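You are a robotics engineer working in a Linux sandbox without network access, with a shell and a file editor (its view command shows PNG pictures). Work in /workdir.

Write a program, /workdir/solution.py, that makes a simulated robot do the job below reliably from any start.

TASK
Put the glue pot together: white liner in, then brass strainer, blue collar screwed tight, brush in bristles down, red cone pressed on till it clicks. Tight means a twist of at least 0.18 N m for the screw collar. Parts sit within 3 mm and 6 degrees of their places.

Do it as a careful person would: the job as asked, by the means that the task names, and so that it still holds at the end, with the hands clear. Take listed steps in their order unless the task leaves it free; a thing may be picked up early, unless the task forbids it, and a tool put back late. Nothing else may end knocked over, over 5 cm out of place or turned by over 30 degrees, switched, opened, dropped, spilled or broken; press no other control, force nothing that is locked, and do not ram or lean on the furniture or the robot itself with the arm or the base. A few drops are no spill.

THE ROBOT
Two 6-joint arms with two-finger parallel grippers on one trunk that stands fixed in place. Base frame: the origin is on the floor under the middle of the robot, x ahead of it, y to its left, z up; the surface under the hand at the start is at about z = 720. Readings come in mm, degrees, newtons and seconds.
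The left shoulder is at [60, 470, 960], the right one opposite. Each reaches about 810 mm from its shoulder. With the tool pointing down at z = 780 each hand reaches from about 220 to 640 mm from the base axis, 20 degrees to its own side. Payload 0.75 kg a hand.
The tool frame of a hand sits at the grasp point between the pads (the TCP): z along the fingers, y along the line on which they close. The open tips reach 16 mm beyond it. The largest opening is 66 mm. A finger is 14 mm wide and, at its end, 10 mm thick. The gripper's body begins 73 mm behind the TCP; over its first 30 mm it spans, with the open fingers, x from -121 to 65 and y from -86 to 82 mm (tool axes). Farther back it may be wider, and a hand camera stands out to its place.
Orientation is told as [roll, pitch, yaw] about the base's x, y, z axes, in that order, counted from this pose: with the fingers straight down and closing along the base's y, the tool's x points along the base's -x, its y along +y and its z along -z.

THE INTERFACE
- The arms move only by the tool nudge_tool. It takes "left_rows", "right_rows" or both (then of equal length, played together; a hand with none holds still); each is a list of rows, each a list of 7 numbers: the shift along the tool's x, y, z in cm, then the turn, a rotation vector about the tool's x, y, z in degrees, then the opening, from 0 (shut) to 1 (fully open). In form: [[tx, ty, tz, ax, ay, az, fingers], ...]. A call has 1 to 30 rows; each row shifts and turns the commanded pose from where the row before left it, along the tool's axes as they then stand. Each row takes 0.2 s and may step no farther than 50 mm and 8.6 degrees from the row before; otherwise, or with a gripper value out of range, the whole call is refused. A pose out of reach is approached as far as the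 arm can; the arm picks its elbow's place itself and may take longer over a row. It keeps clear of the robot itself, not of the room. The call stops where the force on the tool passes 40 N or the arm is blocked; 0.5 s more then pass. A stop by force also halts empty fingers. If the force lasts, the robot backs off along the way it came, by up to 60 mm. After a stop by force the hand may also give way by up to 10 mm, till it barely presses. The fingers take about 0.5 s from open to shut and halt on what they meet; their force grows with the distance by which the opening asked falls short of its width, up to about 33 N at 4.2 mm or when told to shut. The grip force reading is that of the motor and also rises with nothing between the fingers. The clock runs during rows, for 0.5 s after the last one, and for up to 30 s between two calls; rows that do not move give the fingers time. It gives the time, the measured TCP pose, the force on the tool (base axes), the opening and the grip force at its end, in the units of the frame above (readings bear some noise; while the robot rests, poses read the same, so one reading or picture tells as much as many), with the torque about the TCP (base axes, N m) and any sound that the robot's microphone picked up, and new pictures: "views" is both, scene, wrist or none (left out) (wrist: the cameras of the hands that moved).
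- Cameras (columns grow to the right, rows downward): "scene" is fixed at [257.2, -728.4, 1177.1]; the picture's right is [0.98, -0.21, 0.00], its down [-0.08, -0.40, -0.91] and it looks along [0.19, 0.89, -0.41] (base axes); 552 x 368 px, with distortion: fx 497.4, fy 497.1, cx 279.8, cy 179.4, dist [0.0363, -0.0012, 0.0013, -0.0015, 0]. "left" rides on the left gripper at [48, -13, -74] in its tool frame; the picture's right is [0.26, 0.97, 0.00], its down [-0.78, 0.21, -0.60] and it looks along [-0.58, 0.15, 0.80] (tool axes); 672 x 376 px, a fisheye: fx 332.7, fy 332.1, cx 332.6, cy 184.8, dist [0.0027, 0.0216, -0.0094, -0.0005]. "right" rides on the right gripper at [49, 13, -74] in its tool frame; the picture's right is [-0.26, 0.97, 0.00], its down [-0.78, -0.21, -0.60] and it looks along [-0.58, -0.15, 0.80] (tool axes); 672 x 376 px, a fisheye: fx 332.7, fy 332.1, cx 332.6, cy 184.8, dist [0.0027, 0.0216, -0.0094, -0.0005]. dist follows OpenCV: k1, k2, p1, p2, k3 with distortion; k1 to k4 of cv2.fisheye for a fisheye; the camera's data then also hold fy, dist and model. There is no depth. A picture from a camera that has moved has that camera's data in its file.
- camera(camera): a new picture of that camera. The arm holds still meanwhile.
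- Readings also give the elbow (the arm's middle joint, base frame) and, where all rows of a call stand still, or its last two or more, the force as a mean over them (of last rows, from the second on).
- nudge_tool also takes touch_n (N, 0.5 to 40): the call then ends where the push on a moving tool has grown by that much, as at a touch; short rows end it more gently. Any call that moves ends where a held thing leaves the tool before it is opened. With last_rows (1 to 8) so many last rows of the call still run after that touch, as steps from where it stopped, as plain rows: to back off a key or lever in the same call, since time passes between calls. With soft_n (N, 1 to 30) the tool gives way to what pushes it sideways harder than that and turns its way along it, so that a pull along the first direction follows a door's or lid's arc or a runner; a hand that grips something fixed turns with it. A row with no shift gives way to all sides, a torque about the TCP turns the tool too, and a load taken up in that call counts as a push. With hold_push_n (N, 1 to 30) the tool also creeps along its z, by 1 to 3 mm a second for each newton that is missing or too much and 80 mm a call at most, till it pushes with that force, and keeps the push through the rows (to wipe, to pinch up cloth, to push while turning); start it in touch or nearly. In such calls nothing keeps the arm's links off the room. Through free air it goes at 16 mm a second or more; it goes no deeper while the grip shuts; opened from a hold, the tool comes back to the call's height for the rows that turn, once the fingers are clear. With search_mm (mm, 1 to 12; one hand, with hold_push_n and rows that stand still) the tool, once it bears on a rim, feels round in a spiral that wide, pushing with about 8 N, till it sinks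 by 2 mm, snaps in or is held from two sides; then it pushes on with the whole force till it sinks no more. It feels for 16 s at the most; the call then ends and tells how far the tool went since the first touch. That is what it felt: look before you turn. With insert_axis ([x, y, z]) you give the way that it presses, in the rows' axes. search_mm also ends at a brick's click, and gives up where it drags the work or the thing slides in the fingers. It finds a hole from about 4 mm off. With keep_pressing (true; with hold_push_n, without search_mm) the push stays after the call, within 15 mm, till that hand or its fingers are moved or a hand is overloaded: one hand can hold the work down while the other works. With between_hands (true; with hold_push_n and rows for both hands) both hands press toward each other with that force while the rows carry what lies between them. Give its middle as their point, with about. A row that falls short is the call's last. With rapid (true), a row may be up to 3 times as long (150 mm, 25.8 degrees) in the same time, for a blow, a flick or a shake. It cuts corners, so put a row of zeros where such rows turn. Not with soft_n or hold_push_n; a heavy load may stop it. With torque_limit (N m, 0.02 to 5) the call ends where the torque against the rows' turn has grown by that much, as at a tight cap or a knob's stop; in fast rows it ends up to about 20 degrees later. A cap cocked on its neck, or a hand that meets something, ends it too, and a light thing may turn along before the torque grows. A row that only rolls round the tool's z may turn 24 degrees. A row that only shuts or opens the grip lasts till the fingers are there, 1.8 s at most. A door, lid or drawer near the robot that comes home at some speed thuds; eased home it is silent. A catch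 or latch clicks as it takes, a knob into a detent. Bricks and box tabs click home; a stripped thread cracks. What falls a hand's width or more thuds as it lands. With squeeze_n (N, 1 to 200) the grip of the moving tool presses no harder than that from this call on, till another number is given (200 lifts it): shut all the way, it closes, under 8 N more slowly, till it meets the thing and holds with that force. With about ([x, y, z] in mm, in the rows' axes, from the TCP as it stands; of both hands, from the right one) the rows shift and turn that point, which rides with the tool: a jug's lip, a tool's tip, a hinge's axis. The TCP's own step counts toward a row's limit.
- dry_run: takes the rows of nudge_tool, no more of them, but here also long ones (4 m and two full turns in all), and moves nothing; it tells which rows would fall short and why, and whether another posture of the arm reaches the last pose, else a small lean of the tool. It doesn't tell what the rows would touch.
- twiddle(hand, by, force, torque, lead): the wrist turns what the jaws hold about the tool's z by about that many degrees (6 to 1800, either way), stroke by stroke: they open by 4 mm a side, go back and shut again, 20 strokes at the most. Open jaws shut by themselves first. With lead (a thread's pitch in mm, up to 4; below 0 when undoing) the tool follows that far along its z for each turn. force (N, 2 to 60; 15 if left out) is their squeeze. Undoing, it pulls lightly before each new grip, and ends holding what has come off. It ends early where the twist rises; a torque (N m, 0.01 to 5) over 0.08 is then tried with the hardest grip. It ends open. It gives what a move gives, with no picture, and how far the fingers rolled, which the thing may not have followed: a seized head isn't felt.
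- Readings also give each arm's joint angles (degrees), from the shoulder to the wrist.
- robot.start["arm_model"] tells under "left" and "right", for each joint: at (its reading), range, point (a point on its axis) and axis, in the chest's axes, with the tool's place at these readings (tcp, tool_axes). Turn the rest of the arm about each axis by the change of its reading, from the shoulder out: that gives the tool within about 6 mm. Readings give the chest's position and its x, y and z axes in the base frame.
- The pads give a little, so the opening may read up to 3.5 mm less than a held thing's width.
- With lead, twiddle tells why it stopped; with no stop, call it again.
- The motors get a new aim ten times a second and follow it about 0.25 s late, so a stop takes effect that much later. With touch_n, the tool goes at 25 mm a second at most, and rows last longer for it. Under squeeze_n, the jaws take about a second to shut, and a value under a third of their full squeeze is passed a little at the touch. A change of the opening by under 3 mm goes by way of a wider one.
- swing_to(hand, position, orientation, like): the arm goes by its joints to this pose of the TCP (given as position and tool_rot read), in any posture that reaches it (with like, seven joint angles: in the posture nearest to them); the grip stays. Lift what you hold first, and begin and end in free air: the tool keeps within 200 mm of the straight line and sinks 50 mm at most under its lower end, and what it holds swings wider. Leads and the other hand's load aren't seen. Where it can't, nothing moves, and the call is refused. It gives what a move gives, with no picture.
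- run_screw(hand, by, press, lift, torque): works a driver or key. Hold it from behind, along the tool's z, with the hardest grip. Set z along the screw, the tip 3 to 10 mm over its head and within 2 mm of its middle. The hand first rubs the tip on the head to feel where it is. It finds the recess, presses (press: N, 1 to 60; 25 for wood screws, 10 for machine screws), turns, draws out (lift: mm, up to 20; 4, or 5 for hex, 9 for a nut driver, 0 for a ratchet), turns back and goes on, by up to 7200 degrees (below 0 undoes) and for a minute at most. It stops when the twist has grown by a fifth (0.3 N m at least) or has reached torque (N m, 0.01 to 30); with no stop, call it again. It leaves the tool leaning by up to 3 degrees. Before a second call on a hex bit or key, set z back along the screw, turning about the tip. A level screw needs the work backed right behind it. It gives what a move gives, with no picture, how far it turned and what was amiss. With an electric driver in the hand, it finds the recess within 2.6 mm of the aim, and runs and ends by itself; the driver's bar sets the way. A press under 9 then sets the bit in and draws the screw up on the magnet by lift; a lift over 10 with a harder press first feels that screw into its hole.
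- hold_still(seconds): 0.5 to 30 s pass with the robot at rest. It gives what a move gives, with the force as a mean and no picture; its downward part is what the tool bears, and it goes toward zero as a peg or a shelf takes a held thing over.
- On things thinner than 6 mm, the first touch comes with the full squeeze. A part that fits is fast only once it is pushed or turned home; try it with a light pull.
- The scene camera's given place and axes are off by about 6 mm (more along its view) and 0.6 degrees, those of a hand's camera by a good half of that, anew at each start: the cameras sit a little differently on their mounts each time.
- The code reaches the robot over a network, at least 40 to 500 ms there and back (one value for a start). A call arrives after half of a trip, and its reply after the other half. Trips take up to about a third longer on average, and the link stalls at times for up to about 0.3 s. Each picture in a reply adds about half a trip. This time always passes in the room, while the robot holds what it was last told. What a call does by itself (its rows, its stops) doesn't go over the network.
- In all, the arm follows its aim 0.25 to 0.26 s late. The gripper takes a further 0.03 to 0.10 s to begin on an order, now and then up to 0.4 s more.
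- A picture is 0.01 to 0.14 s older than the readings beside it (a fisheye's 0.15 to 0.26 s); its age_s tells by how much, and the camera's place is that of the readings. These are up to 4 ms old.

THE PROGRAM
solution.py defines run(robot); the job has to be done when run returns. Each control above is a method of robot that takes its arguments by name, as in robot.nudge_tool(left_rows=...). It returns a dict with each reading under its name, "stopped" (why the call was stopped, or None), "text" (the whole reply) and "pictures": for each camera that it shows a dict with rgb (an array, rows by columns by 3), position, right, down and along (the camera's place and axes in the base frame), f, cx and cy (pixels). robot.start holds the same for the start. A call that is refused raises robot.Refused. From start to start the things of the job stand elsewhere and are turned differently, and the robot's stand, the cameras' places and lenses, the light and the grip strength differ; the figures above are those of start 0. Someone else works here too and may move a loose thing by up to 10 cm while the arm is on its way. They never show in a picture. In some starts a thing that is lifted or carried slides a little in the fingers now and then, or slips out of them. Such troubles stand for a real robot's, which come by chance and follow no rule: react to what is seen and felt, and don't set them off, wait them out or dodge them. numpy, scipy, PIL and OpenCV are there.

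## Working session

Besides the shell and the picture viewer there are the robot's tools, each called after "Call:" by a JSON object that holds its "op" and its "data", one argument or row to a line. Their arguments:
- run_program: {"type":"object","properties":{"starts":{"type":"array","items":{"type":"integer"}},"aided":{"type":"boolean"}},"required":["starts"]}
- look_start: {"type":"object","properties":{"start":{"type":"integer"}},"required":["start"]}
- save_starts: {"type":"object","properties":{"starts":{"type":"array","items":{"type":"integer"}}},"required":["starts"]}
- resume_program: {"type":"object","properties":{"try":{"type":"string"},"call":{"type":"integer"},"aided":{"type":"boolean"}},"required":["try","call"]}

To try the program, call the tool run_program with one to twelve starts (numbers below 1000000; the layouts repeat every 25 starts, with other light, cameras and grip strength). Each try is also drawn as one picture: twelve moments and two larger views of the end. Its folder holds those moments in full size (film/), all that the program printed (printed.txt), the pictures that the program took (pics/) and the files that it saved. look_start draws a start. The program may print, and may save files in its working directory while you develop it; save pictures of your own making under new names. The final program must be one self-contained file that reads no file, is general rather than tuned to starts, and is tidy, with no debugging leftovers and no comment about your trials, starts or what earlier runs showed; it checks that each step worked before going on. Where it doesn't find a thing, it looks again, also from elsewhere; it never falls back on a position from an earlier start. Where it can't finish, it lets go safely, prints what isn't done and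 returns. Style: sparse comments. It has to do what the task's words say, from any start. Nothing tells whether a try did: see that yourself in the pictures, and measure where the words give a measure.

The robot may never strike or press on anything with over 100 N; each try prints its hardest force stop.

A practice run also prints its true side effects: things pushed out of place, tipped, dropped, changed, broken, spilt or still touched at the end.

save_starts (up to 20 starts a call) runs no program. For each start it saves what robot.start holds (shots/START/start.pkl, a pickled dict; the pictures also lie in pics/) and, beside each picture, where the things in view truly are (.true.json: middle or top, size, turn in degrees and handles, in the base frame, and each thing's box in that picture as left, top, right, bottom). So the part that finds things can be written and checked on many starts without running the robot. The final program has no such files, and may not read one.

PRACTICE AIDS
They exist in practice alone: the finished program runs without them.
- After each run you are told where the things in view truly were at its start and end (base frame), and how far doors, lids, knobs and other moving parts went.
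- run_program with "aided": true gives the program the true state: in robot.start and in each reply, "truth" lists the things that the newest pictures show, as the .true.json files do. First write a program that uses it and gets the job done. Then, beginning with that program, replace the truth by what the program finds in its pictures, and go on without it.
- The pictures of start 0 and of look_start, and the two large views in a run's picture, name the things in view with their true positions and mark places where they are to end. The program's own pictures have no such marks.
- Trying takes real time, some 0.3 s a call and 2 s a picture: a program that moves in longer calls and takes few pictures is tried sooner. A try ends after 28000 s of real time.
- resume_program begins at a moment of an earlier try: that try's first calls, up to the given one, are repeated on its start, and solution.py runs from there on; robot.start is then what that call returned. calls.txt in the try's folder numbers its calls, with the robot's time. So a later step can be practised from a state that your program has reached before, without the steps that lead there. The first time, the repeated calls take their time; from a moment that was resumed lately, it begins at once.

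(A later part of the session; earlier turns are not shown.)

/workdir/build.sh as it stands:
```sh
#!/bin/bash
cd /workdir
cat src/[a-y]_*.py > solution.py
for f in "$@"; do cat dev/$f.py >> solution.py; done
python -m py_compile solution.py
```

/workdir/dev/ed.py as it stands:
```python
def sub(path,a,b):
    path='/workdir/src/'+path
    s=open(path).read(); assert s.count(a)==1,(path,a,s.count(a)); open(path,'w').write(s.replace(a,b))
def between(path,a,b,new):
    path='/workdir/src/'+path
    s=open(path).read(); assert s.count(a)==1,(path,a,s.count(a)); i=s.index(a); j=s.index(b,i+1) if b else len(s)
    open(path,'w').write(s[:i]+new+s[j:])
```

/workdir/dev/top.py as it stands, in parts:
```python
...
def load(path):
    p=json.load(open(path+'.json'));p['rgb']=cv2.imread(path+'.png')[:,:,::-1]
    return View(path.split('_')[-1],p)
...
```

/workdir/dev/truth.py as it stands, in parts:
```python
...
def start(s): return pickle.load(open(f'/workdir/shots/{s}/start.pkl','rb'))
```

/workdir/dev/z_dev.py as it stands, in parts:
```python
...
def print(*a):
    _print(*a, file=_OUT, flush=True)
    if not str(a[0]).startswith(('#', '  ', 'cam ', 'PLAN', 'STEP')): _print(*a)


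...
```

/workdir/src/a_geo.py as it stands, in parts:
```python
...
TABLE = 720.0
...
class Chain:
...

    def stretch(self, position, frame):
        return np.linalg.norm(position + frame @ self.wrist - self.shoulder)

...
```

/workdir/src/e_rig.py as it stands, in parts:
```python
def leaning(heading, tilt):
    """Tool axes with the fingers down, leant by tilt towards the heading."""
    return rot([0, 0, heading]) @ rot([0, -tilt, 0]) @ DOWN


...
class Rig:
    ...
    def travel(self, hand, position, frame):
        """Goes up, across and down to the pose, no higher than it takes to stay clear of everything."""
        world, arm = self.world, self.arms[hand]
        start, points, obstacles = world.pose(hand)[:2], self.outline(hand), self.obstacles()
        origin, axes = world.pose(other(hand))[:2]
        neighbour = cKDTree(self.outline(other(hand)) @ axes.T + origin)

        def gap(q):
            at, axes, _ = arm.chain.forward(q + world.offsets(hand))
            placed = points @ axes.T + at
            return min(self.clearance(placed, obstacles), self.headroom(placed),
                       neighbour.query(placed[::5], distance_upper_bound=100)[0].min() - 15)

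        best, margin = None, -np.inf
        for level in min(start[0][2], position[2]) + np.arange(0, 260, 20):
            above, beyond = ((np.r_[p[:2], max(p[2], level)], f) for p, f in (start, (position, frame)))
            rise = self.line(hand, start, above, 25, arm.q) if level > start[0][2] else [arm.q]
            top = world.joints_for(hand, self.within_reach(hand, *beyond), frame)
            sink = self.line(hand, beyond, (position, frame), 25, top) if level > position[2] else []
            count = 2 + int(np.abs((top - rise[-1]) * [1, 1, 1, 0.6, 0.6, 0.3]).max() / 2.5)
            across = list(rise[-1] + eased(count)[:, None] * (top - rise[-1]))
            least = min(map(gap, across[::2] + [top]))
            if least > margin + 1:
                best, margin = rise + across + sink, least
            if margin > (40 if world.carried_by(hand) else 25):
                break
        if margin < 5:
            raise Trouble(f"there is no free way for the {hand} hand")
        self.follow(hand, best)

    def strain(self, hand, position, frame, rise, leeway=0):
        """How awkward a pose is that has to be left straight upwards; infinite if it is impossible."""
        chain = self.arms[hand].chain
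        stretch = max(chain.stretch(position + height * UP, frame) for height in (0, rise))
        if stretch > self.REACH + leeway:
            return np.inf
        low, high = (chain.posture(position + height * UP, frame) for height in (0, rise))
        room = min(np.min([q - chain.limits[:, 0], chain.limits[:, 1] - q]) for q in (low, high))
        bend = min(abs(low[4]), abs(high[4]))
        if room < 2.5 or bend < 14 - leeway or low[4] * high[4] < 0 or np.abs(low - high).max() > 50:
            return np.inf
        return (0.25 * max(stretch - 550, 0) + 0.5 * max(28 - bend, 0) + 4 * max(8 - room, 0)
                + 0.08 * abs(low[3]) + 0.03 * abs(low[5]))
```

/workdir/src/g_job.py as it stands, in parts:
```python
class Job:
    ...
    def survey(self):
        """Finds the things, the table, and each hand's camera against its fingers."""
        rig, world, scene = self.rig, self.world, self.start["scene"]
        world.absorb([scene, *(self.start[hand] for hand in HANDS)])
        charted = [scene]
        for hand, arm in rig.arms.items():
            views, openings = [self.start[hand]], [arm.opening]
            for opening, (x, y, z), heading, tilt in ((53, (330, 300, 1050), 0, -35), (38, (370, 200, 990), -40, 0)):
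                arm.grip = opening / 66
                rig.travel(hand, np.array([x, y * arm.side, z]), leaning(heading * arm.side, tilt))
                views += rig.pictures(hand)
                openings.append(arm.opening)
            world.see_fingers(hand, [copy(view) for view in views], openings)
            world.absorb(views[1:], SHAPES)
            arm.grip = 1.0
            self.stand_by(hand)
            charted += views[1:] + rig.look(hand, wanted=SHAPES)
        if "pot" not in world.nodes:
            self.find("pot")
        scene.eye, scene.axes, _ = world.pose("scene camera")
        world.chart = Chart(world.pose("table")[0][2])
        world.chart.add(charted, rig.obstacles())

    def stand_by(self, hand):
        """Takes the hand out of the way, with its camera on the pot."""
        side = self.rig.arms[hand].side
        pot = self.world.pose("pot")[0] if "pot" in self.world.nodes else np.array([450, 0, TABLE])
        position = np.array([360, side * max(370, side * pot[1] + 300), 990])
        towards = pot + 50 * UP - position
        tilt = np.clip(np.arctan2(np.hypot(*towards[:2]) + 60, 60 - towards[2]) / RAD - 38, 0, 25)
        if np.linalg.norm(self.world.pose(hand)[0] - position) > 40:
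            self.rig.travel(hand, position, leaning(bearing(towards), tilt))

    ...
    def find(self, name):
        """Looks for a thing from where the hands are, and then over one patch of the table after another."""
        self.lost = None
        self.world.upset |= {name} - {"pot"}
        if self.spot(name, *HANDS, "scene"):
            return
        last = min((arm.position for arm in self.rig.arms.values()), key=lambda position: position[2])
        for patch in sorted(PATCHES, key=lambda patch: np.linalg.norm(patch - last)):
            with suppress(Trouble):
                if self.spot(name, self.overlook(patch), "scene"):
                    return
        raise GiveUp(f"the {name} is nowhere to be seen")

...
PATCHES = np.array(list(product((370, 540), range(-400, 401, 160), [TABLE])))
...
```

```bash
cd /workdir && cp -r src bak/src_029 && cat > dev/e1.py <<'E'
from ed import *
sub('a_geo.py','''    def stretch(self, position, frame):
''','''    def room(self, path):
        """How near the joints come to their ends along the path."""
        return np.min([path - self.limits[:, 0], self.limits[:, 1] - path])

    def stretch(self, position, frame):
''')
sub('e_rig.py','''        room = min(np.min([q - chain.limits[:, 0], chain.limits[:, 1] - q]) for q in (low, high))
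        bend = min(abs(low[4]), abs(high[4]))
''','''        room, bend = chain.room([low, high]), min(abs(low[4]), abs(high[4]))
''')
sub('e_rig.py','''            least = min(map(gap, across[::2] + [top]))
''','''            if best and arm.chain.room(across) < 0:
                break
            least = min(map(gap, across[::2] + [top]))
''')
sub('g_job.py','''        for hand, arm in rig.arms.items():
            views, openings = [self.start[hand]], [arm.opening]
''','''        for hand, arm in sorted(rig.arms.items(), key=lambda item: item[1].side * item[1].position[1]):
            views, openings = [self.start[hand]], [arm.opening]
''')
sub('g_job.py','''                rig.travel(hand, np.array([x, y * arm.side, z]), leaning(heading * arm.side, tilt))
''','''                with suppress(Trouble):
                    rig.travel(hand, np.array([x, y * arm.side, z]), leaning(heading * arm.side, tilt))
''')
sub('g_job.py','''            arm.grip = 1.0
            self.stand_by(hand)
''','''            arm.grip = 1.0
            with suppress(Trouble):
                self.stand_by(hand)
''')
E
cd dev && python e1.py && cd .. && ./build.sh z_dev && python - <<'E'
import pickle
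s=pickle.load(open('/workdir/runs/029_start45/log.pkl','rb'))[0][2]
print(s['arm_model']['left']['range'])
E
```

```text
[[-175.0, 175.0], [-104.0, 70.0], [0.0, 0.0], [2.0, 178.0], [-175.0, 175.0], [-105.0, 126.0], [-175.0, 175.0]]
```

Call:
{"op": "run_program", "data": {
  "starts": [45,46,47,48,49,50,51,52,53,54,55,56],
  "aided": true
}}

```text
start 45: the program ran to its end; ended at 491 s after 167 calls; force stops 0; side effects: none; picture: runs/030_start45/film.png
truly, at the start (base frame, mm): glue pot middle [370.0, 140.0, 759.0], turned -90.0 degrees; liner middle [377.0, 294.0, 755.0], turned 59.0 degrees; strainer middle [367.0, 379.0, 755.0], turned 37.0 degrees; pot brush middle [351.0, -74.0, 777.0], turned -73.0 degrees; screw collar middle [328.0, 19.0, 740.0], turned -18.0 degrees; cone cap middle [498.0, -3.0, 748.0], turned -39.0 degrees; belt switch middle [582.0, 462.0, 831.0], turned to -45.0 degrees (shut -45.0, open 45.0); gluer switch middle [582.0, 405.0, 831.0], turned to -45.0 degrees (shut -45.0, open 45.0); belt speed dial middle [582.0, 519.0, 831.0], turned to -45.0 degrees (shut -45.0, open 45.0); heater switch middle [582.0, 576.0, 831.0], turned to -45.0 degrees (shut -45.0, open 45.0); temperature dial middle [582.0, 633.0, 831.0], turned to 0.0 degrees (shut -45.0, open 45.0); brush holder middle [492.0, 140.0, 749.0], turned -90.0 degrees
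truly, at the end (base frame, mm): glue pot middle [370.0, 140.0, 759.0], turned -90.0 degrees; screw collar middle [370.0, 140.0, 810.0], turned 43.0 degrees; cone cap middle [370.0, 140.0, 849.0], turned -38.0 degrees; belt switch middle [582.0, 462.0, 831.0], turned to -45.0 degrees (shut -45.0, open 45.0); gluer switch middle [582.0, 405.0, 831.0], turned to -45.0 degrees (shut -45.0, open 45.0); belt speed dial middle [582.0, 519.0, 831.0], turned to -45.0 degrees (shut -45.0, open 45.0); temperature dial middle [582.0, 633.0, 831.0], turned to 0.0 degrees (shut -45.0, open 45.0); brush holder middle [492.0, 140.0, 749.0], turned -90.0 degrees
truly, parts that move: belt switch turns from -45 (shut) to 45 (open) degrees: -45 at the start, -45 to -45 on the way, -45 at the end; gluer switch turns from -45 (shut) to 45 (open) degrees: -45 at the start, -45 to -45 on the way, -45 at the end; belt speed dial turns from -45 (shut) to 45 (open) degrees: -45 at the start, -45 to -45 on the way, -45 at the end; heater switch turns from -45 (shut) to 45 (open) degrees: -45 at the start, -45 to -45 on the way, -45 at the end; temperature dial turns from -45 (shut) to 45 (open) degrees: 0 at the start, 0 to 0 on the way, 0 at the end
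The glue pot is put together.
real 824 cpu 79 calls 167

start 46: the program ran to its end; ended at 518 s after 184 calls; force stops 0; side effects: none; picture: runs/030_start46/film.png
truly, at the start (base frame, mm): glue pot middle [424.0, 27.0, 759.0], turned -89.0 degrees; liner middle [481.0, 216.0, 755.0], turned 94.0 degrees; strainer middle [366.0, 173.0, 755.0], turned -38.0 degrees; pot brush middle [528.0, -188.0, 777.0], turned 155.0 degrees; screw collar middle [395.0, -172.0, 740.0], turned -162.0 degrees; cone cap middle [538.0, 95.0, 748.0], turned -110.0 degrees; brush holder middle [542.0, -10.0, 749.0], turned -90.0 degrees; gluer switch middle [632.0, 255.0, 831.0], turned to -45.0 degrees (shut -45.0, open 45.0); belt switch middle [632.0, 312.0, 831.0], turned to -45.0 degrees (shut -45.0, open 45.0); belt speed dial middle [632.0, 369.0, 831.0], turned to -45.0 degrees (shut -45.0, open 45.0); heater switch middle [632.0, 426.0, 831.0], turned to -45.0 degrees (shut -45.0, open 45.0)
truly, at the end (base frame, mm): glue pot middle [426.0, 26.0, 759.0], turned -90.0 degrees; screw collar middle [426.0, 26.0, 810.0], turned -162.0 degrees; cone cap middle [426.0, 26.0, 849.0], turned -158.0 degrees; belt speed dial middle [632.0, 369.0, 831.0], turned to -45.0 degrees (shut -45.0, open 45.0); heater switch middle [632.0, 426.0, 831.0], turned to -45.0 degrees (shut -45.0, open 45.0); belt switch middle [632.0, 312.0, 831.0], turned to -45.0 degrees (shut -45.0, open 45.0); temperature dial middle [632.0, 483.0, 831.0], turned to 0.0 degrees (shut -45.0, open 45.0); gluer switch middle [632.0, 255.0, 831.0], turned to -45.0 degrees (shut -45.0, open 45.0)
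truly, parts that move: gluer switch turns from -45 (shut) to 45 (open) degrees: -45 at the start, -45 to -45 on the way, -45 at the end; belt switch turns from -45 (shut) to 45 (open) degrees: -45 at the start, -45 to -45 on the way, -45 at the end; belt speed dial turns from -45 (shut) to 45 (open) degrees: -45 at the start, -45 to -45 on the way, -45 at the end; heater switch turns from -45 (shut) to 45 (open) degrees: -45 at the start, -45 to -45 on the way, -45 at the end; temperature dial turns from -45 (shut) to 45 (open) degrees: 0 at the start, 0 to 0 on the way, 0 at the end
The glue pot is put together.
real 903 cpu 81 calls 184

start 47: the program ran to its end; ended at 520 s after 184 calls; force stops 0; side effects: none; picture: runs/030_start47/film.png
truly, at the start (base frame, mm): glue pot middle [383.0, 62.0, 759.0], turned -87.0 degrees; liner middle [341.0, 206.0, 755.0], turned -20.0 degrees; strainer middle [469.0, 296.0, 755.0], turned -73.0 degrees; pot brush middle [307.0, -47.0, 777.0], turned -176.0 degrees; screw collar middle [375.0, -101.0, 740.0], turned 179.0 degrees; cone cap middle [430.0, 178.0, 748.0], turned 120.0 degrees; gluer switch middle [582.0, 355.0, 831.0], turned to -45.0 degrees (shut -45.0, open 45.0); belt switch middle [582.0, 412.0, 831.0], turned to -45.0 degrees (shut -45.0, open 45.0); belt speed dial middle [582.0, 469.0, 831.0], turned to -45.0 degrees (shut -45.0, open 45.0); heater switch middle [582.0, 526.0, 831.0], turned to -45.0 degrees (shut -45.0, open 45.0); brush holder middle [492.0, 90.0, 749.0], turned -90.0 degrees
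truly, at the end (base frame, mm): glue pot middle [385.0, 62.0, 759.0], turned -88.0 degrees; screw collar middle [385.0, 62.0, 810.0], turned 140.0 degrees; cone cap middle [385.0, 62.0, 849.0], turned 36.0 degrees; gluer switch middle [582.0, 355.0, 831.0], turned to -45.0 degrees (shut -45.0, open 45.0); belt switch middle [582.0, 412.0, 831.0], turned to -45.0 degrees (shut -45.0, open 45.0); belt speed dial middle [582.0, 469.0, 831.0], turned to -45.0 degrees (shut -45.0, open 45.0); heater switch middle [582.0, 526.0, 831.0], turned to -45.0 degrees (shut -45.0, open 45.0); temperature dial middle [582.0, 583.0, 831.0], turned to 0.0 degrees (shut -45.0, open 45.0); brush holder middle [492.0, 90.0, 749.0], turned -90.0 degrees
truly, parts that move: gluer switch turns from -45 (shut) to 45 (open) degrees: -45 at the start, -45 to -45 on the way, -45 at the end; belt switch turns from -45 (shut) to 45 (open) degrees: -45 at the start, -45 to -45 on the way, -45 at the end; belt speed dial turns from -45 (shut) to 45 (open) degrees: -45 at the start, -45 to -45 on the way, -45 at the end; heater switch turns from -45 (shut) to 45 (open) degrees: -45 at the start, -45 to -45 on the way, -45 at the end; temperature dial turns from -45 (shut) to 45 (open) degrees: 0 at the start, 0 to 0 on the way, 0 at the end
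The glue pot is put together.
real 837 cpu 83 calls 184

start 48: the program ran to its end; ended at 603 s after 192 calls; force stops 0; side effects: none; picture: runs/030_start48/film.png
truly, at the start (base frame, mm): glue pot middle [362.0, -104.0, 759.0], turned 4.0 degrees; liner middle [306.0, 129.0, 755.0], turned 140.0 degrees; strainer middle [429.0, 44.0, 755.0], turned -106.0 degrees; pot brush middle [470.0, -278.0, 777.0], turned -54.0 degrees; screw collar middle [341.0, -264.0, 740.0], turned -38.0 degrees; cone cap middle [473.0, -186.0, 748.0], turned 178.0 degrees; brush holder middle [492.0, -60.0, 749.0], turned -90.0 degrees; gluer switch middle [582.0, 205.0, 831.0], turned to -45.0 degrees (shut -45.0, open 45.0); belt switch middle [582.0, 262.0, 831.0], turned to -45.0 degrees (shut -45.0, open 45.0); belt speed dial middle [582.0, 319.0, 831.0], turned to -45.0 degrees (shut -45.0, open 45.0)
truly, at the end (base frame, mm): glue pot middle [363.0, -103.0, 759.0], turned 4.0 degrees; screw collar middle [363.0, -103.0, 810.0], turned -37.0 degrees; cone cap middle [363.0, -103.0, 849.0], turned -142.0 degrees; heater switch middle [582.0, 376.0, 831.0], turned to -45.0 degrees (shut -45.0, open 45.0); belt speed dial middle [582.0, 319.0, 831.0], turned to -45.0 degrees (shut -45.0, open 45.0); temperature dial middle [582.0, 433.0, 831.0], turned to 0.0 degrees (shut -45.0, open 45.0); belt switch middle [582.0, 262.0, 831.0], turned to -45.0 degrees (shut -45.0, open 45.0); gluer switch middle [582.0, 205.0, 831.0], turned to -45.0 degrees (shut -45.0, open 45.0); brush holder middle [492.0, -60.0, 749.0], turned -90.0 degrees
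truly, parts that move: gluer switch turns from -45 (shut) to 45 (open) degrees: -45 at the start, -45 to -45 on the way, -45 at the end; belt switch turns from -45 (shut) to 45 (open) degrees: -45 at the start, -45 to -45 on the way, -45 at the end; belt speed dial turns from -45 (shut) to 45 (open) degrees: -45 at the start, -45 to -45 on the way, -45 at the end; heater switch turns from -45 (shut) to 45 (open) degrees: -45 at the start, -45 to -45 on the way, -45 at the end; temperature dial turns from -45 (shut) to 45 (open) degrees: 0 at the start, 0 to 0 on the way, 0 at the end
With the strainer: stopped in row 6 (right hand): the held thing left the tool; the commanded pose is now the measured one.
The glue pot is put together.
real 934 cpu 124 calls 192

start 49: the program ran to its end; ended at 530 s after 180 calls; force stops 0; side effects: none; picture: runs/030_start49/film.png
truly, at the start (base frame, mm): glue pot middle [465.0, -72.0, 759.0], turned -85.0 degrees; liner middle [494.0, 154.0, 755.0], turned 82.0 degrees; strainer middle [517.0, 51.0, 755.0], turned -72.0 degrees; pot brush middle [590.0, 113.0, 777.0], turned -55.0 degrees; screw collar middle [425.0, 54.0, 740.0], turned 10.0 degrees; cone cap middle [432.0, -181.0, 748.0], turned 7.0 degrees; gluer switch middle [682.0, 205.0, 831.0], turned to -45.0 degrees (shut -45.0, open 45.0); brush holder middle [592.0, -60.0, 749.0], turned -90.0 degrees; belt switch middle [682.0, 262.0, 831.0], turned to -45.0 degrees (shut -45.0, open 45.0); belt speed dial middle [682.0, 319.0, 831.0], turned to -45.0 degrees (shut -45.0, open 45.0)
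truly, at the end (base frame, mm): glue pot middle [465.0, -74.0, 759.0], turned -83.0 degrees; screw collar middle [465.0, -74.0, 810.0], turned -17.0 degrees; cone cap middle [465.0, -74.0, 849.0], turned 16.0 degrees; heater switch middle [682.0, 376.0, 831.0], turned to -45.0 degrees (shut -45.0, open 45.0); belt speed dial middle [682.0, 319.0, 831.0], turned to -45.0 degrees (shut -45.0, open 45.0); temperature dial middle [682.0, 433.0, 831.0], turned to 0.0 degrees (shut -45.0, open 45.0); belt switch middle [682.0, 262.0, 831.0], turned to -45.0 degrees (shut -45.0, open 45.0); gluer switch middle [682.0, 205.0, 831.0], turned to -45.0 degrees (shut -45.0, open 45.0)
truly, parts that move: gluer switch turns from -45 (shut) to 45 (open) degrees: -45 at the start, -45 to -45 on the way, -45 at the end; belt switch turns from -45 (shut) to 45 (open) degrees: -45 at the start, -45 to -45 on the way, -45 at the end; belt speed dial turns from -45 (shut) to 45 (open) degrees: -45 at the start, -45 to -45 on the way, -45 at the end; heater switch turns from -45 (shut) to 45 (open) degrees: -45 at the start, -45 to -45 on the way, -45 at the end; temperature dial turns from -45 (shut) to 45 (open) degrees: 0 at the start, 0 to 0 on the way, 0 at the end
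The glue pot is put together.
real 917 cpu 80 calls 180

start 50: the program ran to its end; ended at 592 s after 202 calls; force stops 0; side effects: none; picture: runs/030_start50/film.png
truly, at the start (base frame, mm): glue pot middle [457.0, -91.0, 759.0], turned -86.0 degrees; liner middle [526.0, 185.0, 755.0], turned -6.0 degrees; strainer middle [539.0, 60.0, 755.0], turned -27.0 degrees; pot brush middle [414.0, 47.0, 777.0], turned 87.0 degrees; screw collar middle [444.0, -239.0, 740.0], turned 71.0 degrees; cone cap middle [533.0, -221.0, 748.0], turned 46.0 degrees; brush holder middle [592.0, -60.0, 749.0], turned -90.0 degrees; temperature dial middle [682.0, 433.0, 831.0], turned to 0.0 degrees (shut -45.0, open 45.0); heater switch middle [682.0, 376.0, 831.0], turned to -45.0 degrees (shut -45.0, open 45.0)
truly, at the end (base frame, mm): glue pot middle [457.0, -90.0, 759.0], turned -87.0 degrees; screw collar middle [457.0, -90.0, 810.0], turned 93.0 degrees; cone cap middle [457.0, -90.0, 849.0], turned 56.0 degrees; heater switch middle [682.0, 376.0, 831.0], turned to -45.0 degrees (shut -45.0, open 45.0); belt speed dial middle [682.0, 319.0, 831.0], turned to -45.0 degrees (shut -45.0, open 45.0); temperature dial middle [682.0, 433.0, 831.0], turned to 0.0 degrees (shut -45.0, open 45.0); belt switch middle [682.0, 262.0, 831.0], turned to -45.0 degrees (shut -45.0, open 45.0); gluer switch middle [682.0, 205.0, 831.0], turned to -45.0 degrees (shut -45.0, open 45.0)
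truly, parts that move: temperature dial turns from -45 (shut) to 45 (open) degrees: 0 at the start, 0 to 0 on the way, 0 at the end; heater switch turns from -45 (shut) to 45 (open) degrees: -45 at the start, -45 to -45 on the way, -45 at the end; belt speed dial turns from -45 (shut) to 45 (open) degrees: -45 at the start, -45 to -45 on the way, -45 at the end; belt switch turns from -45 (shut) to 45 (open) degrees: -45 at the start, -45 to -45 on the way, -45 at the end; gluer switch turns from -45 (shut) to 45 (open) degrees: -45 at the start, -45 to -45 on the way, -45 at the end
The glue pot is put together.
real 996 cpu 91 calls 202

start 51: the program ran to its end; ended at 534 s after 175 calls; force stops 0; side effects: none; picture: runs/030_start51/film.png
truly, at the start (base frame, mm): glue pot middle [359.0, 35.0, 759.0], turned -81.0 degrees; liner middle [495.0, 143.0, 755.0], turned -8.0 degrees; strainer middle [436.0, 223.0, 755.0], turned -126.0 degrees; pot brush middle [329.0, -109.0, 777.0], turned -15.0 degrees; screw collar middle [492.0, -49.0, 740.0], turned -70.0 degrees; cone cap middle [403.0, -137.0, 748.0], turned -76.0 degrees; brush holder middle [492.0, 40.0, 749.0], turned -90.0 degrees; gluer switch middle [582.0, 305.0, 831.0], turned to -45.0 degrees (shut -45.0, open 45.0); belt switch middle [582.0, 362.0, 831.0], turned to -45.0 degrees (shut -45.0, open 45.0)
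truly, at the end (base frame, mm): glue pot middle [360.0, 34.0, 759.0], turned -81.0 degrees; screw collar middle [360.0, 34.0, 810.0], turned -59.0 degrees; cone cap middle [360.0, 34.0, 849.0], turned -66.0 degrees; belt switch middle [582.0, 362.0, 831.0], turned to -45.0 degrees (shut -45.0, open 45.0); belt speed dial middle [582.0, 419.0, 831.0], turned to -45.0 degrees (shut -45.0, open 45.0); gluer switch middle [582.0, 305.0, 831.0], turned to -45.0 degrees (shut -45.0, open 45.0); heater switch middle [582.0, 476.0, 831.0], turned to -45.0 degrees (shut -45.0, open 45.0); temperature dial middle [582.0, 533.0, 831.0], turned to 0.0 degrees (shut -45.0, open 45.0); brush holder middle [492.0, 40.0, 749.0], turned -90.0 degrees; size 41 right insole middle [751.0, -363.0, 754.0]
truly, parts that move: gluer switch turns from -45 (shut) to 45 (open) degrees: -45 at the start, -45 to -45 on the way, -45 at the end; belt switch turns from -45 (shut) to 45 (open) degrees: -45 at the start, -45 to -45 on the way, -45 at the end; belt speed dial turns from -45 (shut) to 45 (open) degrees: -45 at the start, -45 to -45 on the way, -45 at the end; heater switch turns from -45 (shut) to 45 (open) degrees: -45 at the start, -45 to -45 on the way, -45 at the end; temperature dial turns from -45 (shut) to 45 (open) degrees: 0 at the start, 0 to 0 on the way, 0 at the end
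With the collar: the collar has moved.
The glue pot is put together.
real 843 cpu 90 calls 175

start 52: the program ran to its end; ended at 592 s after 209 calls; force stops 0; side effects: none; picture: runs/030_start52/film.png
truly, at the start (base frame, mm): glue pot middle [405.0, 96.0, 759.0], turned -83.0 degrees; liner middle [423.0, 252.0, 755.0], turned -162.0 degrees; strainer middle [554.0, 238.0, 755.0], turned 107.0 degrees; pot brush middle [557.0, -102.0, 777.0], turned 17.0 degrees; screw collar middle [464.0, -112.0, 740.0], turned 29.0 degrees; cone cap middle [456.0, -12.0, 748.0], turned 99.0 degrees; gluer switch middle [632.0, 355.0, 831.0], turned to -45.0 degrees (shut -45.0, open 45.0); brush holder middle [542.0, 90.0, 749.0], turned -90.0 degrees; belt switch middle [632.0, 412.0, 831.0], turned to -45.0 degrees (shut -45.0, open 45.0); belt speed dial middle [632.0, 469.0, 831.0], turned to -45.0 degrees (shut -45.0, open 45.0); heater switch middle [632.0, 526.0, 831.0], turned to -45.0 degrees (shut -45.0, open 45.0)
truly, at the end (base frame, mm): glue pot middle [407.0, 96.0, 759.0], turned -85.0 degrees; screw collar middle [407.0, 96.0, 810.0], turned 65.0 degrees; cone cap middle [407.0, 96.0, 849.0], turned 81.0 degrees; belt switch middle [632.0, 412.0, 831.0], turned to -45.0 degrees (shut -45.0, open 45.0); gluer switch middle [632.0, 355.0, 831.0], turned to -45.0 degrees (shut -45.0, open 45.0); belt speed dial middle [632.0, 469.0, 831.0], turned to -45.0 degrees (shut -45.0, open 45.0); heater switch middle [632.0, 526.0, 831.0], turned to -45.0 degrees (shut -45.0, open 45.0); temperature dial middle [632.0, 583.0, 831.0], turned to 0.0 degrees (shut -45.0, open 45.0); brush holder middle [542.0, 90.0, 749.0], turned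 -90.0 degrees
truly, parts that move: gluer switch turns from -45 (shut) to 45 (open) degrees: -45 at the start, -45 to -45 on the way, -45 at the end; belt switch turns from -45 (shut) to 45 (open) degrees: -45 at the start, -45 to -45 on the way, -45 at the end; belt speed dial turns from -45 (shut) to 45 (open) degrees: -45 at the start, -45 to -45 on the way, -45 at the end; heater switch turns from -45 (shut) to 45 (open) degrees: -45 at the start, -45 to -45 on the way, -45 at the end; temperature dial turns from -45 (shut) to 45 (open) degrees: 0 at the start, 0 to 0 on the way, 0 at the end
The glue pot is put together.
real 929 cpu 89 calls 209

start 53: the program ran to its end; ended at 541 s after 188 calls; force stops 0; side effects: none; picture: runs/030_start53/film.png
truly, at the start (base frame, mm): glue pot middle [439.0, 89.0, 759.0], turned -92.0 degrees; liner middle [553.0, 174.0, 755.0], turned 32.0 degrees; strainer middle [445.0, 262.0, 755.0], turned 71.0 degrees; pot brush middle [545.0, -3.0, 777.0], turned 176.0 degrees; screw collar middle [407.0, -29.0, 740.0], turned -132.0 degrees; cone cap middle [506.0, -96.0, 748.0], turned -58.0 degrees; gluer switch middle [682.0, 355.0, 831.0], turned to -45.0 degrees (shut -45.0, open 45.0); belt switch middle [682.0, 412.0, 831.0], turned to -45.0 degrees (shut -45.0, open 45.0); belt speed dial middle [682.0, 469.0, 831.0], turned to -45.0 degrees (shut -45.0, open 45.0); heater switch middle [682.0, 526.0, 831.0], turned to -45.0 degrees (shut -45.0, open 45.0); temperature dial middle [682.0, 583.0, 831.0], turned to 0.0 degrees (shut -45.0, open 45.0); brush holder middle [592.0, 90.0, 749.0], turned -90.0 degrees
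truly, at the end (base frame, mm): glue pot middle [440.0, 88.0, 759.0], turned -92.0 degrees; screw collar middle [440.0, 88.0, 810.0], turned -120.0 degrees; cone cap middle [440.0, 88.0, 849.0], turned 9.0 degrees; belt switch middle [682.0, 412.0, 831.0], turned to -45.0 degrees (shut -45.0, open 45.0); gluer switch middle [682.0, 355.0, 831.0], turned to -45.0 degrees (shut -45.0, open 45.0); belt speed dial middle [682.0, 469.0, 831.0], turned to -45.0 degrees (shut -45.0, open 45.0); heater switch middle [682.0, 526.0, 831.0], turned to -45.0 degrees (shut -45.0, open 45.0); temperature dial middle [682.0, 583.0, 831.0], turned to 0.0 degrees (shut -45.0, open 45.0)
truly, parts that move: gluer switch turns from -45 (shut) to 45 (open) degrees: -45 at the start, -45 to -45 on the way, -45 at the end; belt switch turns from -45 (shut) to 45 (open) degrees: -45 at the start, -45 to -45 on the way, -45 at the end; belt speed dial turns from -45 (shut) to 45 (open) degrees: -45 at the start, -45 to -45 on the way, -45 at the end; heater switch turns from -45 (shut) to 45 (open) degrees: -45 at the start, -45 to -45 on the way, -45 at the end; temperature dial turns from -45 (shut) to 45 (open) degrees: 0 at the start, 0 to 0 on the way, 0 at the end
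The glue pot is put together.
real 867 cpu 75 calls 188

start 54: the program ran to its end; ended at 619 s after 204 calls; force stops 0; side effects: none; picture: runs/030_start54/film.png
truly, at the start (base frame, mm): glue pot middle [454.0, 47.0, 759.0], turned -94.0 degrees; liner middle [462.0, 162.0, 755.0], turned -113.0 degrees; strainer middle [596.0, 161.0, 755.0], turned -115.0 degrees; pot brush middle [517.0, -145.0, 777.0], turned 45.0 degrees; screw collar middle [435.0, -138.0, 740.0], turned 122.0 degrees; cone cap middle [585.0, -34.0, 748.0], turned -73.0 degrees; gluer switch middle [682.0, 305.0, 831.0], turned to -45.0 degrees (shut -45.0, open 45.0); brush holder middle [592.0, 40.0, 749.0], turned -90.0 degrees; belt switch middle [682.0, 362.0, 831.0], turned to -45.0 degrees (shut -45.0, open 45.0); belt speed dial middle [682.0, 419.0, 831.0], turned to -45.0 degrees (shut -45.0, open 45.0)
truly, at the end (base frame, mm): glue pot middle [455.0, 46.0, 759.0], turned -95.0 degrees; screw collar middle [455.0, 46.0, 810.0], turned 169.0 degrees; cone cap middle [455.0, 46.0, 849.0], turned -61.0 degrees; belt switch middle [682.0, 362.0, 831.0], turned to -45.0 degrees (shut -45.0, open 45.0); belt speed dial middle [682.0, 419.0, 831.0], turned to -45.0 degrees (shut -45.0, open 45.0); gluer switch middle [682.0, 305.0, 831.0], turned to -45.0 degrees (shut -45.0, open 45.0); heater switch middle [682.0, 476.0, 831.0], turned to -45.0 degrees (shut -45.0, open 45.0); temperature dial middle [682.0, 533.0, 831.0], turned to 0.0 degrees (shut -45.0, open 45.0)
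truly, parts that move: gluer switch turns from -45 (shut) to 45 (open) degrees: -45 at the start, -45 to -45 on the way, -45 at the end; belt switch turns from -45 (shut) to 45 (open) degrees: -45 at the start, -45 to -45 on the way, -45 at the end; belt speed dial turns from -45 (shut) to 45 (open) degrees: -45 at the start, -45 to -45 on the way, -45 at the end; heater switch turns from -45 (shut) to 45 (open) degrees: -45 at the start, -45 to -45 on the way, -45 at the end; temperature dial turns from -45 (shut) to 45 (open) degrees: 0 at the start, 0 to 0 on the way, 0 at the end
With the liner: the liner has moved.
The glue pot is put together.
real 932 cpu 83 calls 204

start 55: the program ran to its end; ended at 495 s after 182 calls; force stops 0; side effects: none; picture: runs/030_start55/film.png
truly, at the start (base frame, mm): glue pot middle [508.0, 117.0, 759.0], turned 162.0 degrees; liner middle [341.0, 175.0, 755.0], turned -153.0 degrees; strainer middle [356.0, -169.0, 755.0], turned 49.0 degrees; pot brush middle [429.0, -87.0, 777.0], turned -6.0 degrees; screw collar middle [341.0, 34.0, 740.0], turned 172.0 degrees; cone cap middle [317.0, -47.0, 748.0], turned 164.0 degrees; gluer switch middle [582.0, 255.0, 831.0], turned to -45.0 degrees (shut -45.0, open 45.0); belt switch middle [582.0, 312.0, 831.0], turned to -45.0 degrees (shut -45.0, open 45.0); belt speed dial middle [582.0, 369.0, 831.0], turned to -45.0 degrees (shut -45.0, open 45.0); brush holder middle [492.0, -10.0, 749.0], turned -90.0 degrees; heater switch middle [582.0, 426.0, 831.0], turned to -45.0 degrees (shut -45.0, open 45.0); temperature dial middle [582.0, 483.0, 831.0], turned to 0.0 degrees (shut -45.0, open 45.0)
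truly, at the end (base frame, mm): glue pot middle [509.0, 116.0, 759.0], turned 162.0 degrees; screw collar middle [509.0, 116.0, 810.0], turned -127.0 degrees; cone cap middle [509.0, 116.0, 849.0], turned -176.0 degrees; heater switch middle [582.0, 426.0, 831.0], turned to -45.0 degrees (shut -45.0, open 45.0); belt speed dial middle [582.0, 369.0, 831.0], turned to -45.0 degrees (shut -45.0, open 45.0); temperature dial middle [582.0, 483.0, 831.0], turned to 0.0 degrees (shut -45.0, open 45.0); belt switch middle [582.0, 312.0, 831.0], turned to -45.0 degrees (shut -45.0, open 45.0); gluer switch middle [582.0, 255.0, 831.0], turned to -45.0 degrees (shut -45.0, open 45.0)
truly, parts that move: gluer switch turns from -45 (shut) to 45 (open) degrees: -45 at the start, -45 to -45 on the way, -45 at the end; belt switch turns from -45 (shut) to 45 (open) degrees: -45 at the start, -45 to -45 on the way, -45 at the end; belt speed dial turns from -45 (shut) to 45 (open) degrees: -45 at the start, -45 to -45 on the way, -45 at the end; heater switch turns from -45 (shut) to 45 (open) degrees: -45 at the start, -45 to -45 on the way, -45 at the end; temperature dial turns from -45 (shut) to 45 (open) degrees: 0 at the start, 0 to 0 on the way, 0 at the end
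With the liner: the liner has moved.
The glue pot is put together.
real 861 cpu 86 calls 182

start 56: the program ran to its end; ended at 564 s after 178 calls; force stops 0; side effects: none; picture: runs/030_start56/film.png
truly, at the start (base frame, mm): glue pot middle [403.0, 88.0, 759.0], turned -106.0 degrees; liner middle [422.0, 307.0, 755.0], turned -93.0 degrees; strainer middle [536.0, 210.0, 755.0], turned -38.0 degrees; pot brush middle [553.0, 15.0, 777.0], turned -25.0 degrees; screw collar middle [445.0, -53.0, 740.0], turned 86.0 degrees; cone cap middle [482.0, -151.0, 748.0], turned -166.0 degrees; brush holder middle [542.0, 90.0, 749.0], turned -90.0 degrees; gluer switch middle [632.0, 355.0, 831.0], turned to -45.0 degrees (shut -45.0, open 45.0); belt switch middle [632.0, 412.0, 831.0], turned to -45.0 degrees (shut -45.0, open 45.0); belt speed dial middle [632.0, 469.0, 831.0], turned to -45.0 degrees (shut -45.0, open 45.0)
truly, at the end (base frame, mm): glue pot middle [404.0, 88.0, 759.0], turned -106.0 degrees; screw collar middle [404.0, 88.0, 810.0], turned 77.0 degrees; cone cap middle [404.0, 88.0, 849.0], turned 125.0 degrees; belt switch middle [632.0, 412.0, 831.0], turned to -45.0 degrees (shut -45.0, open 45.0); gluer switch middle [632.0, 355.0, 831.0], turned to -45.0 degrees (shut -45.0, open 45.0); belt speed dial middle [632.0, 469.0, 831.0], turned to -45.0 degrees (shut -45.0, open 45.0); heater switch middle [632.0, 526.0, 831.0], turned to -45.0 degrees (shut -45.0, open 45.0); temperature dial middle [632.0, 583.0, 831.0], turned to 0.0 degrees (shut -45.0, open 45.0); brush holder middle [542.0, 90.0, 749.0], turned -90.0 degrees
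truly, parts that move: gluer switch turns from -45 (shut) to 45 (open) degrees: -45 at the start, -45 to -45 on the way, -45 at the end; belt switch turns from -45 (shut) to 45 (open) degrees: -45 at the start, -45 to -45 on the way, -45 at the end; belt speed dial turns from -45 (shut) to 45 (open) degrees: -45 at the start, -45 to -45 on the way, -45 at the end; heater switch turns from -45 (shut) to 45 (open) degrees: -45 at the start, -45 to -45 on the way, -45 at the end; temperature dial turns from -45 (shut) to 45 (open) degrees: 0 at the start, 0 to 0 on the way, 0 at the end
The glue pot is put together.
real 941 cpu 90 calls 178
```

```bash
cd /workdir && python dev/sm.py 030
```

```text
start45 168 strokes 4 Tz [0.05, 0.28, 0.49] F 16 search 0 uns 0 heard ['snap'] off {'strainer': (2, 0, 0)} []
start46 185 strokes 4 Tz [0.36, 0.38, 0.5] F 19 search 0 uns 0 heard ['snap'] off {} ['push_home cone']
start47 185 strokes 4 Tz [0.0, 0.26, 0.43] F 20 search 0 uns 0 heard ['snap'] off {} ['push_home cone']
start48 193 strokes 4 Tz [0.37, 0.37, 0.45] F 19 search 0 uns 0 heard ['snap'] off {} ['find strainer', 'push_home cone', 'pick strainerx2']
start49 181 strokes 4 Tz [0.17, 0.33, 0.4] F 24 search 1 uns 0 heard ['snap'] off {'strainer': (2, 0, 0)} ['push_home liner']
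start50 203 strokes 4 Tz [0.35, 0.38, 0.4] F 19 search 2 uns 0 heard ['snap'] off {} ['push_home cone']
start51 176 strokes 4 Tz [0.36, 0.35, 0.42] F 18 search 0 uns 0 heard ['snap'] off {} ['pick collarx2']
start52 210 strokes 4 Tz [0.23, 0.36, 0.44] F 15 search 0 uns 0 heard ['snap'] off {} ['pick brushx2', 'insert brushx2']
start53 189 strokes 4 Tz [0.36, 0.32, 0.44] F 19 search 0 uns 0 heard ['snap'] off {} ['push_home cone']
start54 205 strokes 4 Tz [0.37, 0.38, 0.4] F 20 search 0 uns 0 heard ['snap'] off {} ['push_home cone', 'pick linerx2']
start55 183 strokes 4 Tz [0.33, 0.37, 0.43] F 18 search 0 uns 0 heard ['snap'] off {} ['push_home cone', 'pick linerx2']
start56 179 strokes 4 Tz [0.07, 0.34, 0.44] F 19 search 0 uns 0 heard ['snap'] off {} ['push_home cone']
```

```bash
cd /workdir && awk '/STEP insert brush/{c++} c==1' runs/030_start52/debug.txt | cut -c1-330 | grep -v "^    see" | head -60
```

```text
STEP insert brush right
#144 t431.8 nudge r n23  p[409.4  91.2 965.4] F[ 7.3 12.1  2.6] Tz0.0 op14.4/30.8 
        pot*[410.4  97.  719.4][0.1 0. ] T[-3.5 -1.   1.1]t0y-85 | col*[410.6  97.  788.8][-0.1  0.1] at[-0.  -0.  69.5] T[-3.5 -1.   1.4]t0y65 | bru*[412.3  94.3 864.9][0.1 0.1] in[57.1 -0.6 83.6][-32.7   0.2 -47.1] pot[  1.9  -2.7 145.6] T[-3.5 -1.4  1.3]t1y37
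#146 t436.4 nudge r n9  p[406.4  93.3 927.2] F[0.9 1.1 3.2] Tz-0.02 op14.4/31.2 
    miss [2.2 8.8 0.6]
#147 t439.3 nudge r n11  p[408.3  94.4 936.1] F[1.6 1.4 3. ] Tz-0.02 op14.4/30.6 
    miss [1.4 0.1 0.2]
#148 t442.2 nudge r n11  p[406.8  94.6 935.7] F[1.5 1.6 3.1] Tz-0.01 op14.4/31.0 
    miss [1.3 0.3 0.2]
        pot*[410.4  97.1 719.4][0.1 0. ] T[-3.5 -1.1  1.1]t0y-85 | col*[410.6  97.1 788.8][-0.   0.1] at[ 0.   0.  69.4] T[-3.6 -1.1  1.4]t0y65 | bru*[409.   97.6 834.7][0.6 0.2] in[57.3 -0.5 83.5][-32.9   0.1 -46.9] pot[ -1.4   0.6 115.4] T[-3.6 -1.9  1.5]t1y37
    miss [1.7 0.7 0.5]
#150 t447.6 nudge r n13  p[407.1  94.4 871.5] F[0.8 2.2 1.9] Tz0.04 op14.4/30.9 
#151 t450.1 nudge r n9  p[409.1  93.4 854.3] F[1.4 2.6 2.7] Tz-0.02 op14.4/31.1 
    miss [2.6 1.1 0.4]
#152 t452.8 nudge r n10  p[406.   94.3 854.2] F[1.1 2.5 2.7] Tz0.0 op14.4/30.9 
    miss [1.1 0.9 0.3]
#153 t455.6 nudge r n10  p[405.2  94.6 852.1] F[1.6 2.1 3.1] Tz0.01 op14.4/31.2 
    miss [1.8 1.1 0.4]
#154 t458.5 nudge r n11  p[408.5  93.1 852.7] F[-0.4 -0.2  1.7] Tz0.03 op14.4/31.0 
    miss [2.2 0.6 0.3]
#155 t461.2 nudge r n10  p[406.4  92.7 854.5] F[0.  1.  3.5] Tz0.05 op14.4/31.0 
    miss [1.5 1.2 0. ]
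        pot*[410.2  97.1 719.4][0.1 0. ] T[-3.3 -1.1  1.1]t0y-85 | col*[410.4  97.1 788.8][0.1 0.2] at[-0.   0.  69.5] T[-3.4 -1.2  1.4]t0y65 | bru*[410.2  95.5 752.9][0.1 0.1] in[57.5 -0.5 83.6][-32.9   0.1 -46.9] pot[-0.1 -1.6 33.5] T[-3.2 -1.5  1.4]t0y35
    miss [1.6 0.4 0.1]
        pot*[410.1  97.1 719.4][0.1 0. ] T[-3.2 -1.1  1.1]t0y-85 | col*[410.3  97.2 788.8][0.2 0.3] at[-0.1  0.  69.5] T[-3.3 -1.2  1.4]t0y65 | bru*[409.7  95.4 752. ][0.1 0.2] in[57.5 -0.5 83.6][-32.8   0.2 -47. ] pot[-0.5 -1.7 32.6] T[-3.8 -1.5  1.2]t1y35
    seating brush [2.  1.7 0.1]
#158 t466.6 nudge r n2  p[405.2  92.8 852.7] F[0.2 0.3 1.7] Tz0.01 op35.4/0.1 
#159 t469.1 nudge r n9  p[406.5  93.3 906. ] F[ 1.2  0.1 -4.4] Tz-0.01 op35.4/0.0 
  STATE 159
        pot*[410.1  97.1 719.4][0.1 0. ] T[-3.2 -1.1  1.1]t0y-85 | bru*[409.5  95.  750.7][-0.1  0. ] at[-0.7 -2.  31.3] T[-3.4 -1.1  1.5]t0y35
    seating brush [0.7 2.3 0.2]
PLAN brush left grasp (0, None) cost 0 heading -50
STEP pick brush left
#161 t478.4 nudge r n28  p[ 353.  -370.5  986.5] F[ 8.   1.  -0.4] Tz-0.04 op35.4/0.0 
#162 t483.8 nudge l n23  p[400.5  93.4 920.1] F[-8.2  9.3 -2. ] Tz-0.04 op36.0/0.0 
        pot*[410.2  97.2 719.3][0.1 0. ] T[-3.3 -1.2  1.2]t0y-85 | bru*[409.2  95.1 750.7][0.1 0. ] at[-1.  -2.1 31.4] T[-3.3 -1.1  1.5]t0y35
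#164 t487.6 nudge l n9  p[407.4  91.4 891.6] F[ 2.5 -1.4  3.7] Tz-0.06 op36.0/0.1 
    miss [1.1 0.4 0.2]
        pot*[410.2  97.2 719.3][0.1 0. ] T[-3.3 -1.2  1.2]t0y-85 | bru*[409.   95.2 750.8][ 0.2 -0.1] at[-1.3 -2.  31.5] T[-3.2 -1.1  1.5]t0y35
    miss [1.1 0.1 0.3]
#166 t491.3 nudge l n8  p[408.5  92.2 857.1] F[ 0.6 -1.4  3.1] Tz-0.05 op36.0/0.1 
        pot*[410.2  97.2 719.4][0.1 0. ] T[-3.3 -1.2  1.1]t0y-85 | bru*[409.   95.2 750.8][ 0.2 -0.1] at[-1.3 -2.  31.4] T[-3.2 -1.1  1.4]t0y35
    miss [0.8 0.1 0.3]
    miss [0.8 0.1 0.3]
#168 t494.1 nudge l n2  p[408.1  92.4 856.1] F[-0.2  0.4  5.2] Tz0.01 op14.5/30.6 
#169 t496.0 nudge l n6  p[406.3  94.4 879.4] F[-0.8  0.9 -5.1] Tz0.01 op14.5/31.4 
        pot*[410.3  97.2 719.4][0.1 0. ] T[-3.4 -1.2  1.1]t0y-85 | col*[410.3  97.3 788.9][0.2 0.2] at[-0.1  0.1 69.5] T[-3.4 -1.4  1.3]t0y65 | bru*[407.5  97.  774.9][0.2 0.1] in[  3.    0.2 102.2][  0.3  -0.1 -57.3] pot[-2.8 -0.2 55.5] T[-2.7 -1.1  1.4]t0y36
  STATE 170
```

```bash
cd /workdir && awk '/STEP insert liner/{c=1} /STEP pick strainer/{c=0} c==1' runs/030_start49/debug.txt | cut -c1-300 | grep -v "^    see" | head -70
```

```text
STEP insert liner left
#22 t72.3 nudge l n23  p[462.8 -77.2 903.2] F[ 1.6 -2.3  3.3] Tz-0.01 op49.6/25.9 
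        pot*[462.8 -71.4 719.5][-0.1 -0. ] T[ 2.3 -0.6  1. ]t0y-85 | lin*[465.8 -69.2 826.9][-0.7 -0.1] in[41.1  0.2 58.1][-32.9  -0.1 -46.9] pot[  3.    2.2 107.5] T[ 2.7 -0.7 -0.1]t1y132
#24 t76.8 nudge l n9  p[461.1 -79.7 878.9] F[ 1.9 -2.1  2.1] Tz0.03 op49.6/26.4 
    miss [0.7 0.3 0.3]
        pot*[462.7 -71.3 719.5][-0.1  0. ] T[ 2.3 -0.7  1. ]t0y-85 | lin*[462.9 -71.6 802.7][ 0.1 -0.2] in[41.2  0.2 58. ][-32.9  -0.2 -46.9] pot[ 0.2 -0.3 83.2] T[ 3.  -0.3  0.1]t0y132
    miss [0.4 0.8 0.3]
    seating liner [66.4  0.6  0.3]
#26 t85.1 nudge l n28 hold_p=5 p[461.5 -81.7 844.6] F[ 1.  -1.2  2.7] Tz0.02 op49.6/25.7 
    seating liner [32.6  2.6  0.2]
#27 t89.0 nudge l n16 hold_p=6 p[462.  -82.5 839.3] F[-1.7  1.7  8.4] Tz-0.02 op49.6/25.6 
    seating liner [27.2  3.8  0.2]
#28 t92.7 nudge l n15 hold_p=7 p[462.  -82.3 838.2] F[-3.3  4.3  9.6] Tz0.0 op49.6/26.1 
    seating liner [26.1  3.6  0.4]
#29 t101.3 nudge l n14 hold_p=7 search=4 p[462.2 -83.1 831. ] F[ 1.  -2.6  2.6] Tz-0.02 op49.6/25.8 ['the left tool went since the first touch: [0.4, -0.5, -7.3]', 'stopped in row 14 (left hand): it sank and bears again, or is held from two sides; the commanded pose is now the measured one']
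    seating liner [18.8  5.3  2.1]
#30 t104.4 nudge l n12 hold_p=7 p[463.1 -85.8 831.2] F[-13.6  17.    9.2] Tz-0.05 op49.6/25.8 
        pot*[462.8 -71.5 719.4][-0.1 -0. ] T[ 3.2 -2.5  2.1]t1y-84 | lin*[460.5 -72.  756.2][ 4.3 -3.9] in[49.9 -0.9 50. ][-39.9   0.9 -41.2] pot[-2.4 -0.5 36.8] T[ 3.9 -0.6  0.7]t4y131
    seating liner [20.   3.5  5.9]
#32 t109.3 nudge l n2  p[461.9 -85.2 822.9] F[-6.   8.   2.4] Tz-0.01 op65.6/0.0 
#33 t111.2 nudge l n6  p[462.6 -85.4 851.8] F[-0.1 -0.9 -5. ] Tz0.0 op65.6/0.0 
  STATE 33
        pot*[462.5 -72.  719.4][-0.1  0. ] T[ 2.6 -2.   1.1]t0y-83 | lin*[462.3 -74.6 736.6][-0.7 -0.1] at[-0.1 -2.5 17.2] T[ 3.1 -0.4  1.2]t0y129
    seating liner [0.4 2.7 0.6]
STEP push_home liner
    seating liner [0.4 2.7 0.6]
#35 t120.7 nudge l n30  p[361.5 370.5 985.9] F[ 7.3 -1.3  0.3] Tz0.05 op65.6/0.1 
#36 t127.4 nudge r n30  p[468.1 -69.6 841.8] F[-11.9 -12.4  -0.2] Tz-0.03 op38.7/0.1 
#37 t128.5 nudge r n2  p[467.1 -68.2 842. ] F[-8.5 -9.   0.4] Tz0.01 op38.7/0.2 
#38 t130.9 nudge r n9  p[465.6 -71.4 831.8] F[-1.3 -1.2  3. ] Tz0.07 op38.7/0.0 
    miss [2.  1.8 0.4]
#39 t133.6 nudge r n10  p[468.6 -69.5 834.7] F[2.6 2.9 3.3] Tz0.02 op38.7/0.0 
    miss [1.5 1.  0.2]
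#40 t136.1 nudge r n9  p[466.6 -70.5 834.2] F[-1.2 -1.8  2.3] Tz0.05 op38.7/0.1 
    miss [0.7 0.5 0.2]
        pot*[462.3 -73.  719.9][-0. -0.] T[ 2.8 -1.   0.6]t0y-83 | lin*[462.6 -74.5 736.9][-0.7 -0.2] at[ 0.4 -1.4 17. ] T[ 2.8 -0.4  0.9]t0y129
    miss [1.3 0.  0.2]
#42 t141.9 nudge r n16 hold_p=8 p[467.  -68.7 824.8] F[ 7.3  5.9 10.1] Tz0.0 op38.9/0.2 
#43 t143.8 nudge r n6  p[465.4 -69.9 852.6] F[ 0.9  1.  -4.7] Tz0.01 op39.3/0.0 
  STATE 43
        pot*[462.7 -72.8 720. ][0. 0.] T[ 2.3 -1.2  0.5]t0y-83 | lin*[463.4 -73.8 736.3][-1.  0.] at[ 0.7 -1.  16.3] T[ 2.2 -1.3  1.5]t0y128
    seating liner [-0.5  1.   1. ]
  STATE 44
PLAN strainer left grasp (35, None) cost 45 heading -20
```

```bash
cd /workdir && cat > dev/e1.py <<'E'
from ed import *
sub('g_job.py','''        """Takes the hand out of the way, with its camera on the pot."""
''','''        """Takes the hand out of the way, with its camera on the pot or else on the middle of the table."""
''')
sub('g_job.py','''else np.array([450, 0, TABLE])
''','''else PATCHES.mean(0)
''')
E
cd dev && python e1.py && cd .. && ./build.sh z_dev && cat dev/z_drop.py
```

```text
def _experiment(robot):
    rng = np.random.default_rng(int(abs(robot.start['left_position'][0] * 1000 + robot.start['right_position'][1] * 10)) + SEED)
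    todo = set(DROPS)
    travel, follow, state = Rig.travel, Rig.follow, {}

    def my_travel(self, hand, *a):
        held = self.world.carried_by(hand)
        state['drop'] = held[0] if held and held[0] in todo else None
        try:
            return travel(self, hand, *a)
        finally:
            state['drop'] = None

    def my_follow(self, hand, path):
        name = state.get('drop')
        if not name:
            return follow(self, hand, path)
        todo.discard(name)
        k = max(1, int(len(path) * rng.uniform(*SHARE)))
        follow(self, hand, path[:k])
        print('DROP', name, 'at', self.world.pose(name)[0])
        self.grip(hand, self.arms[hand].opening + 6)
        self.grip(hand, 0)
        raise Trouble('dropped on purpose')
    Rig.travel, Rig.follow = my_travel, my_follow
    _run(robot)


SEED, SHARE, DROPS = 0, (0.08, 0.75), ORDER
```

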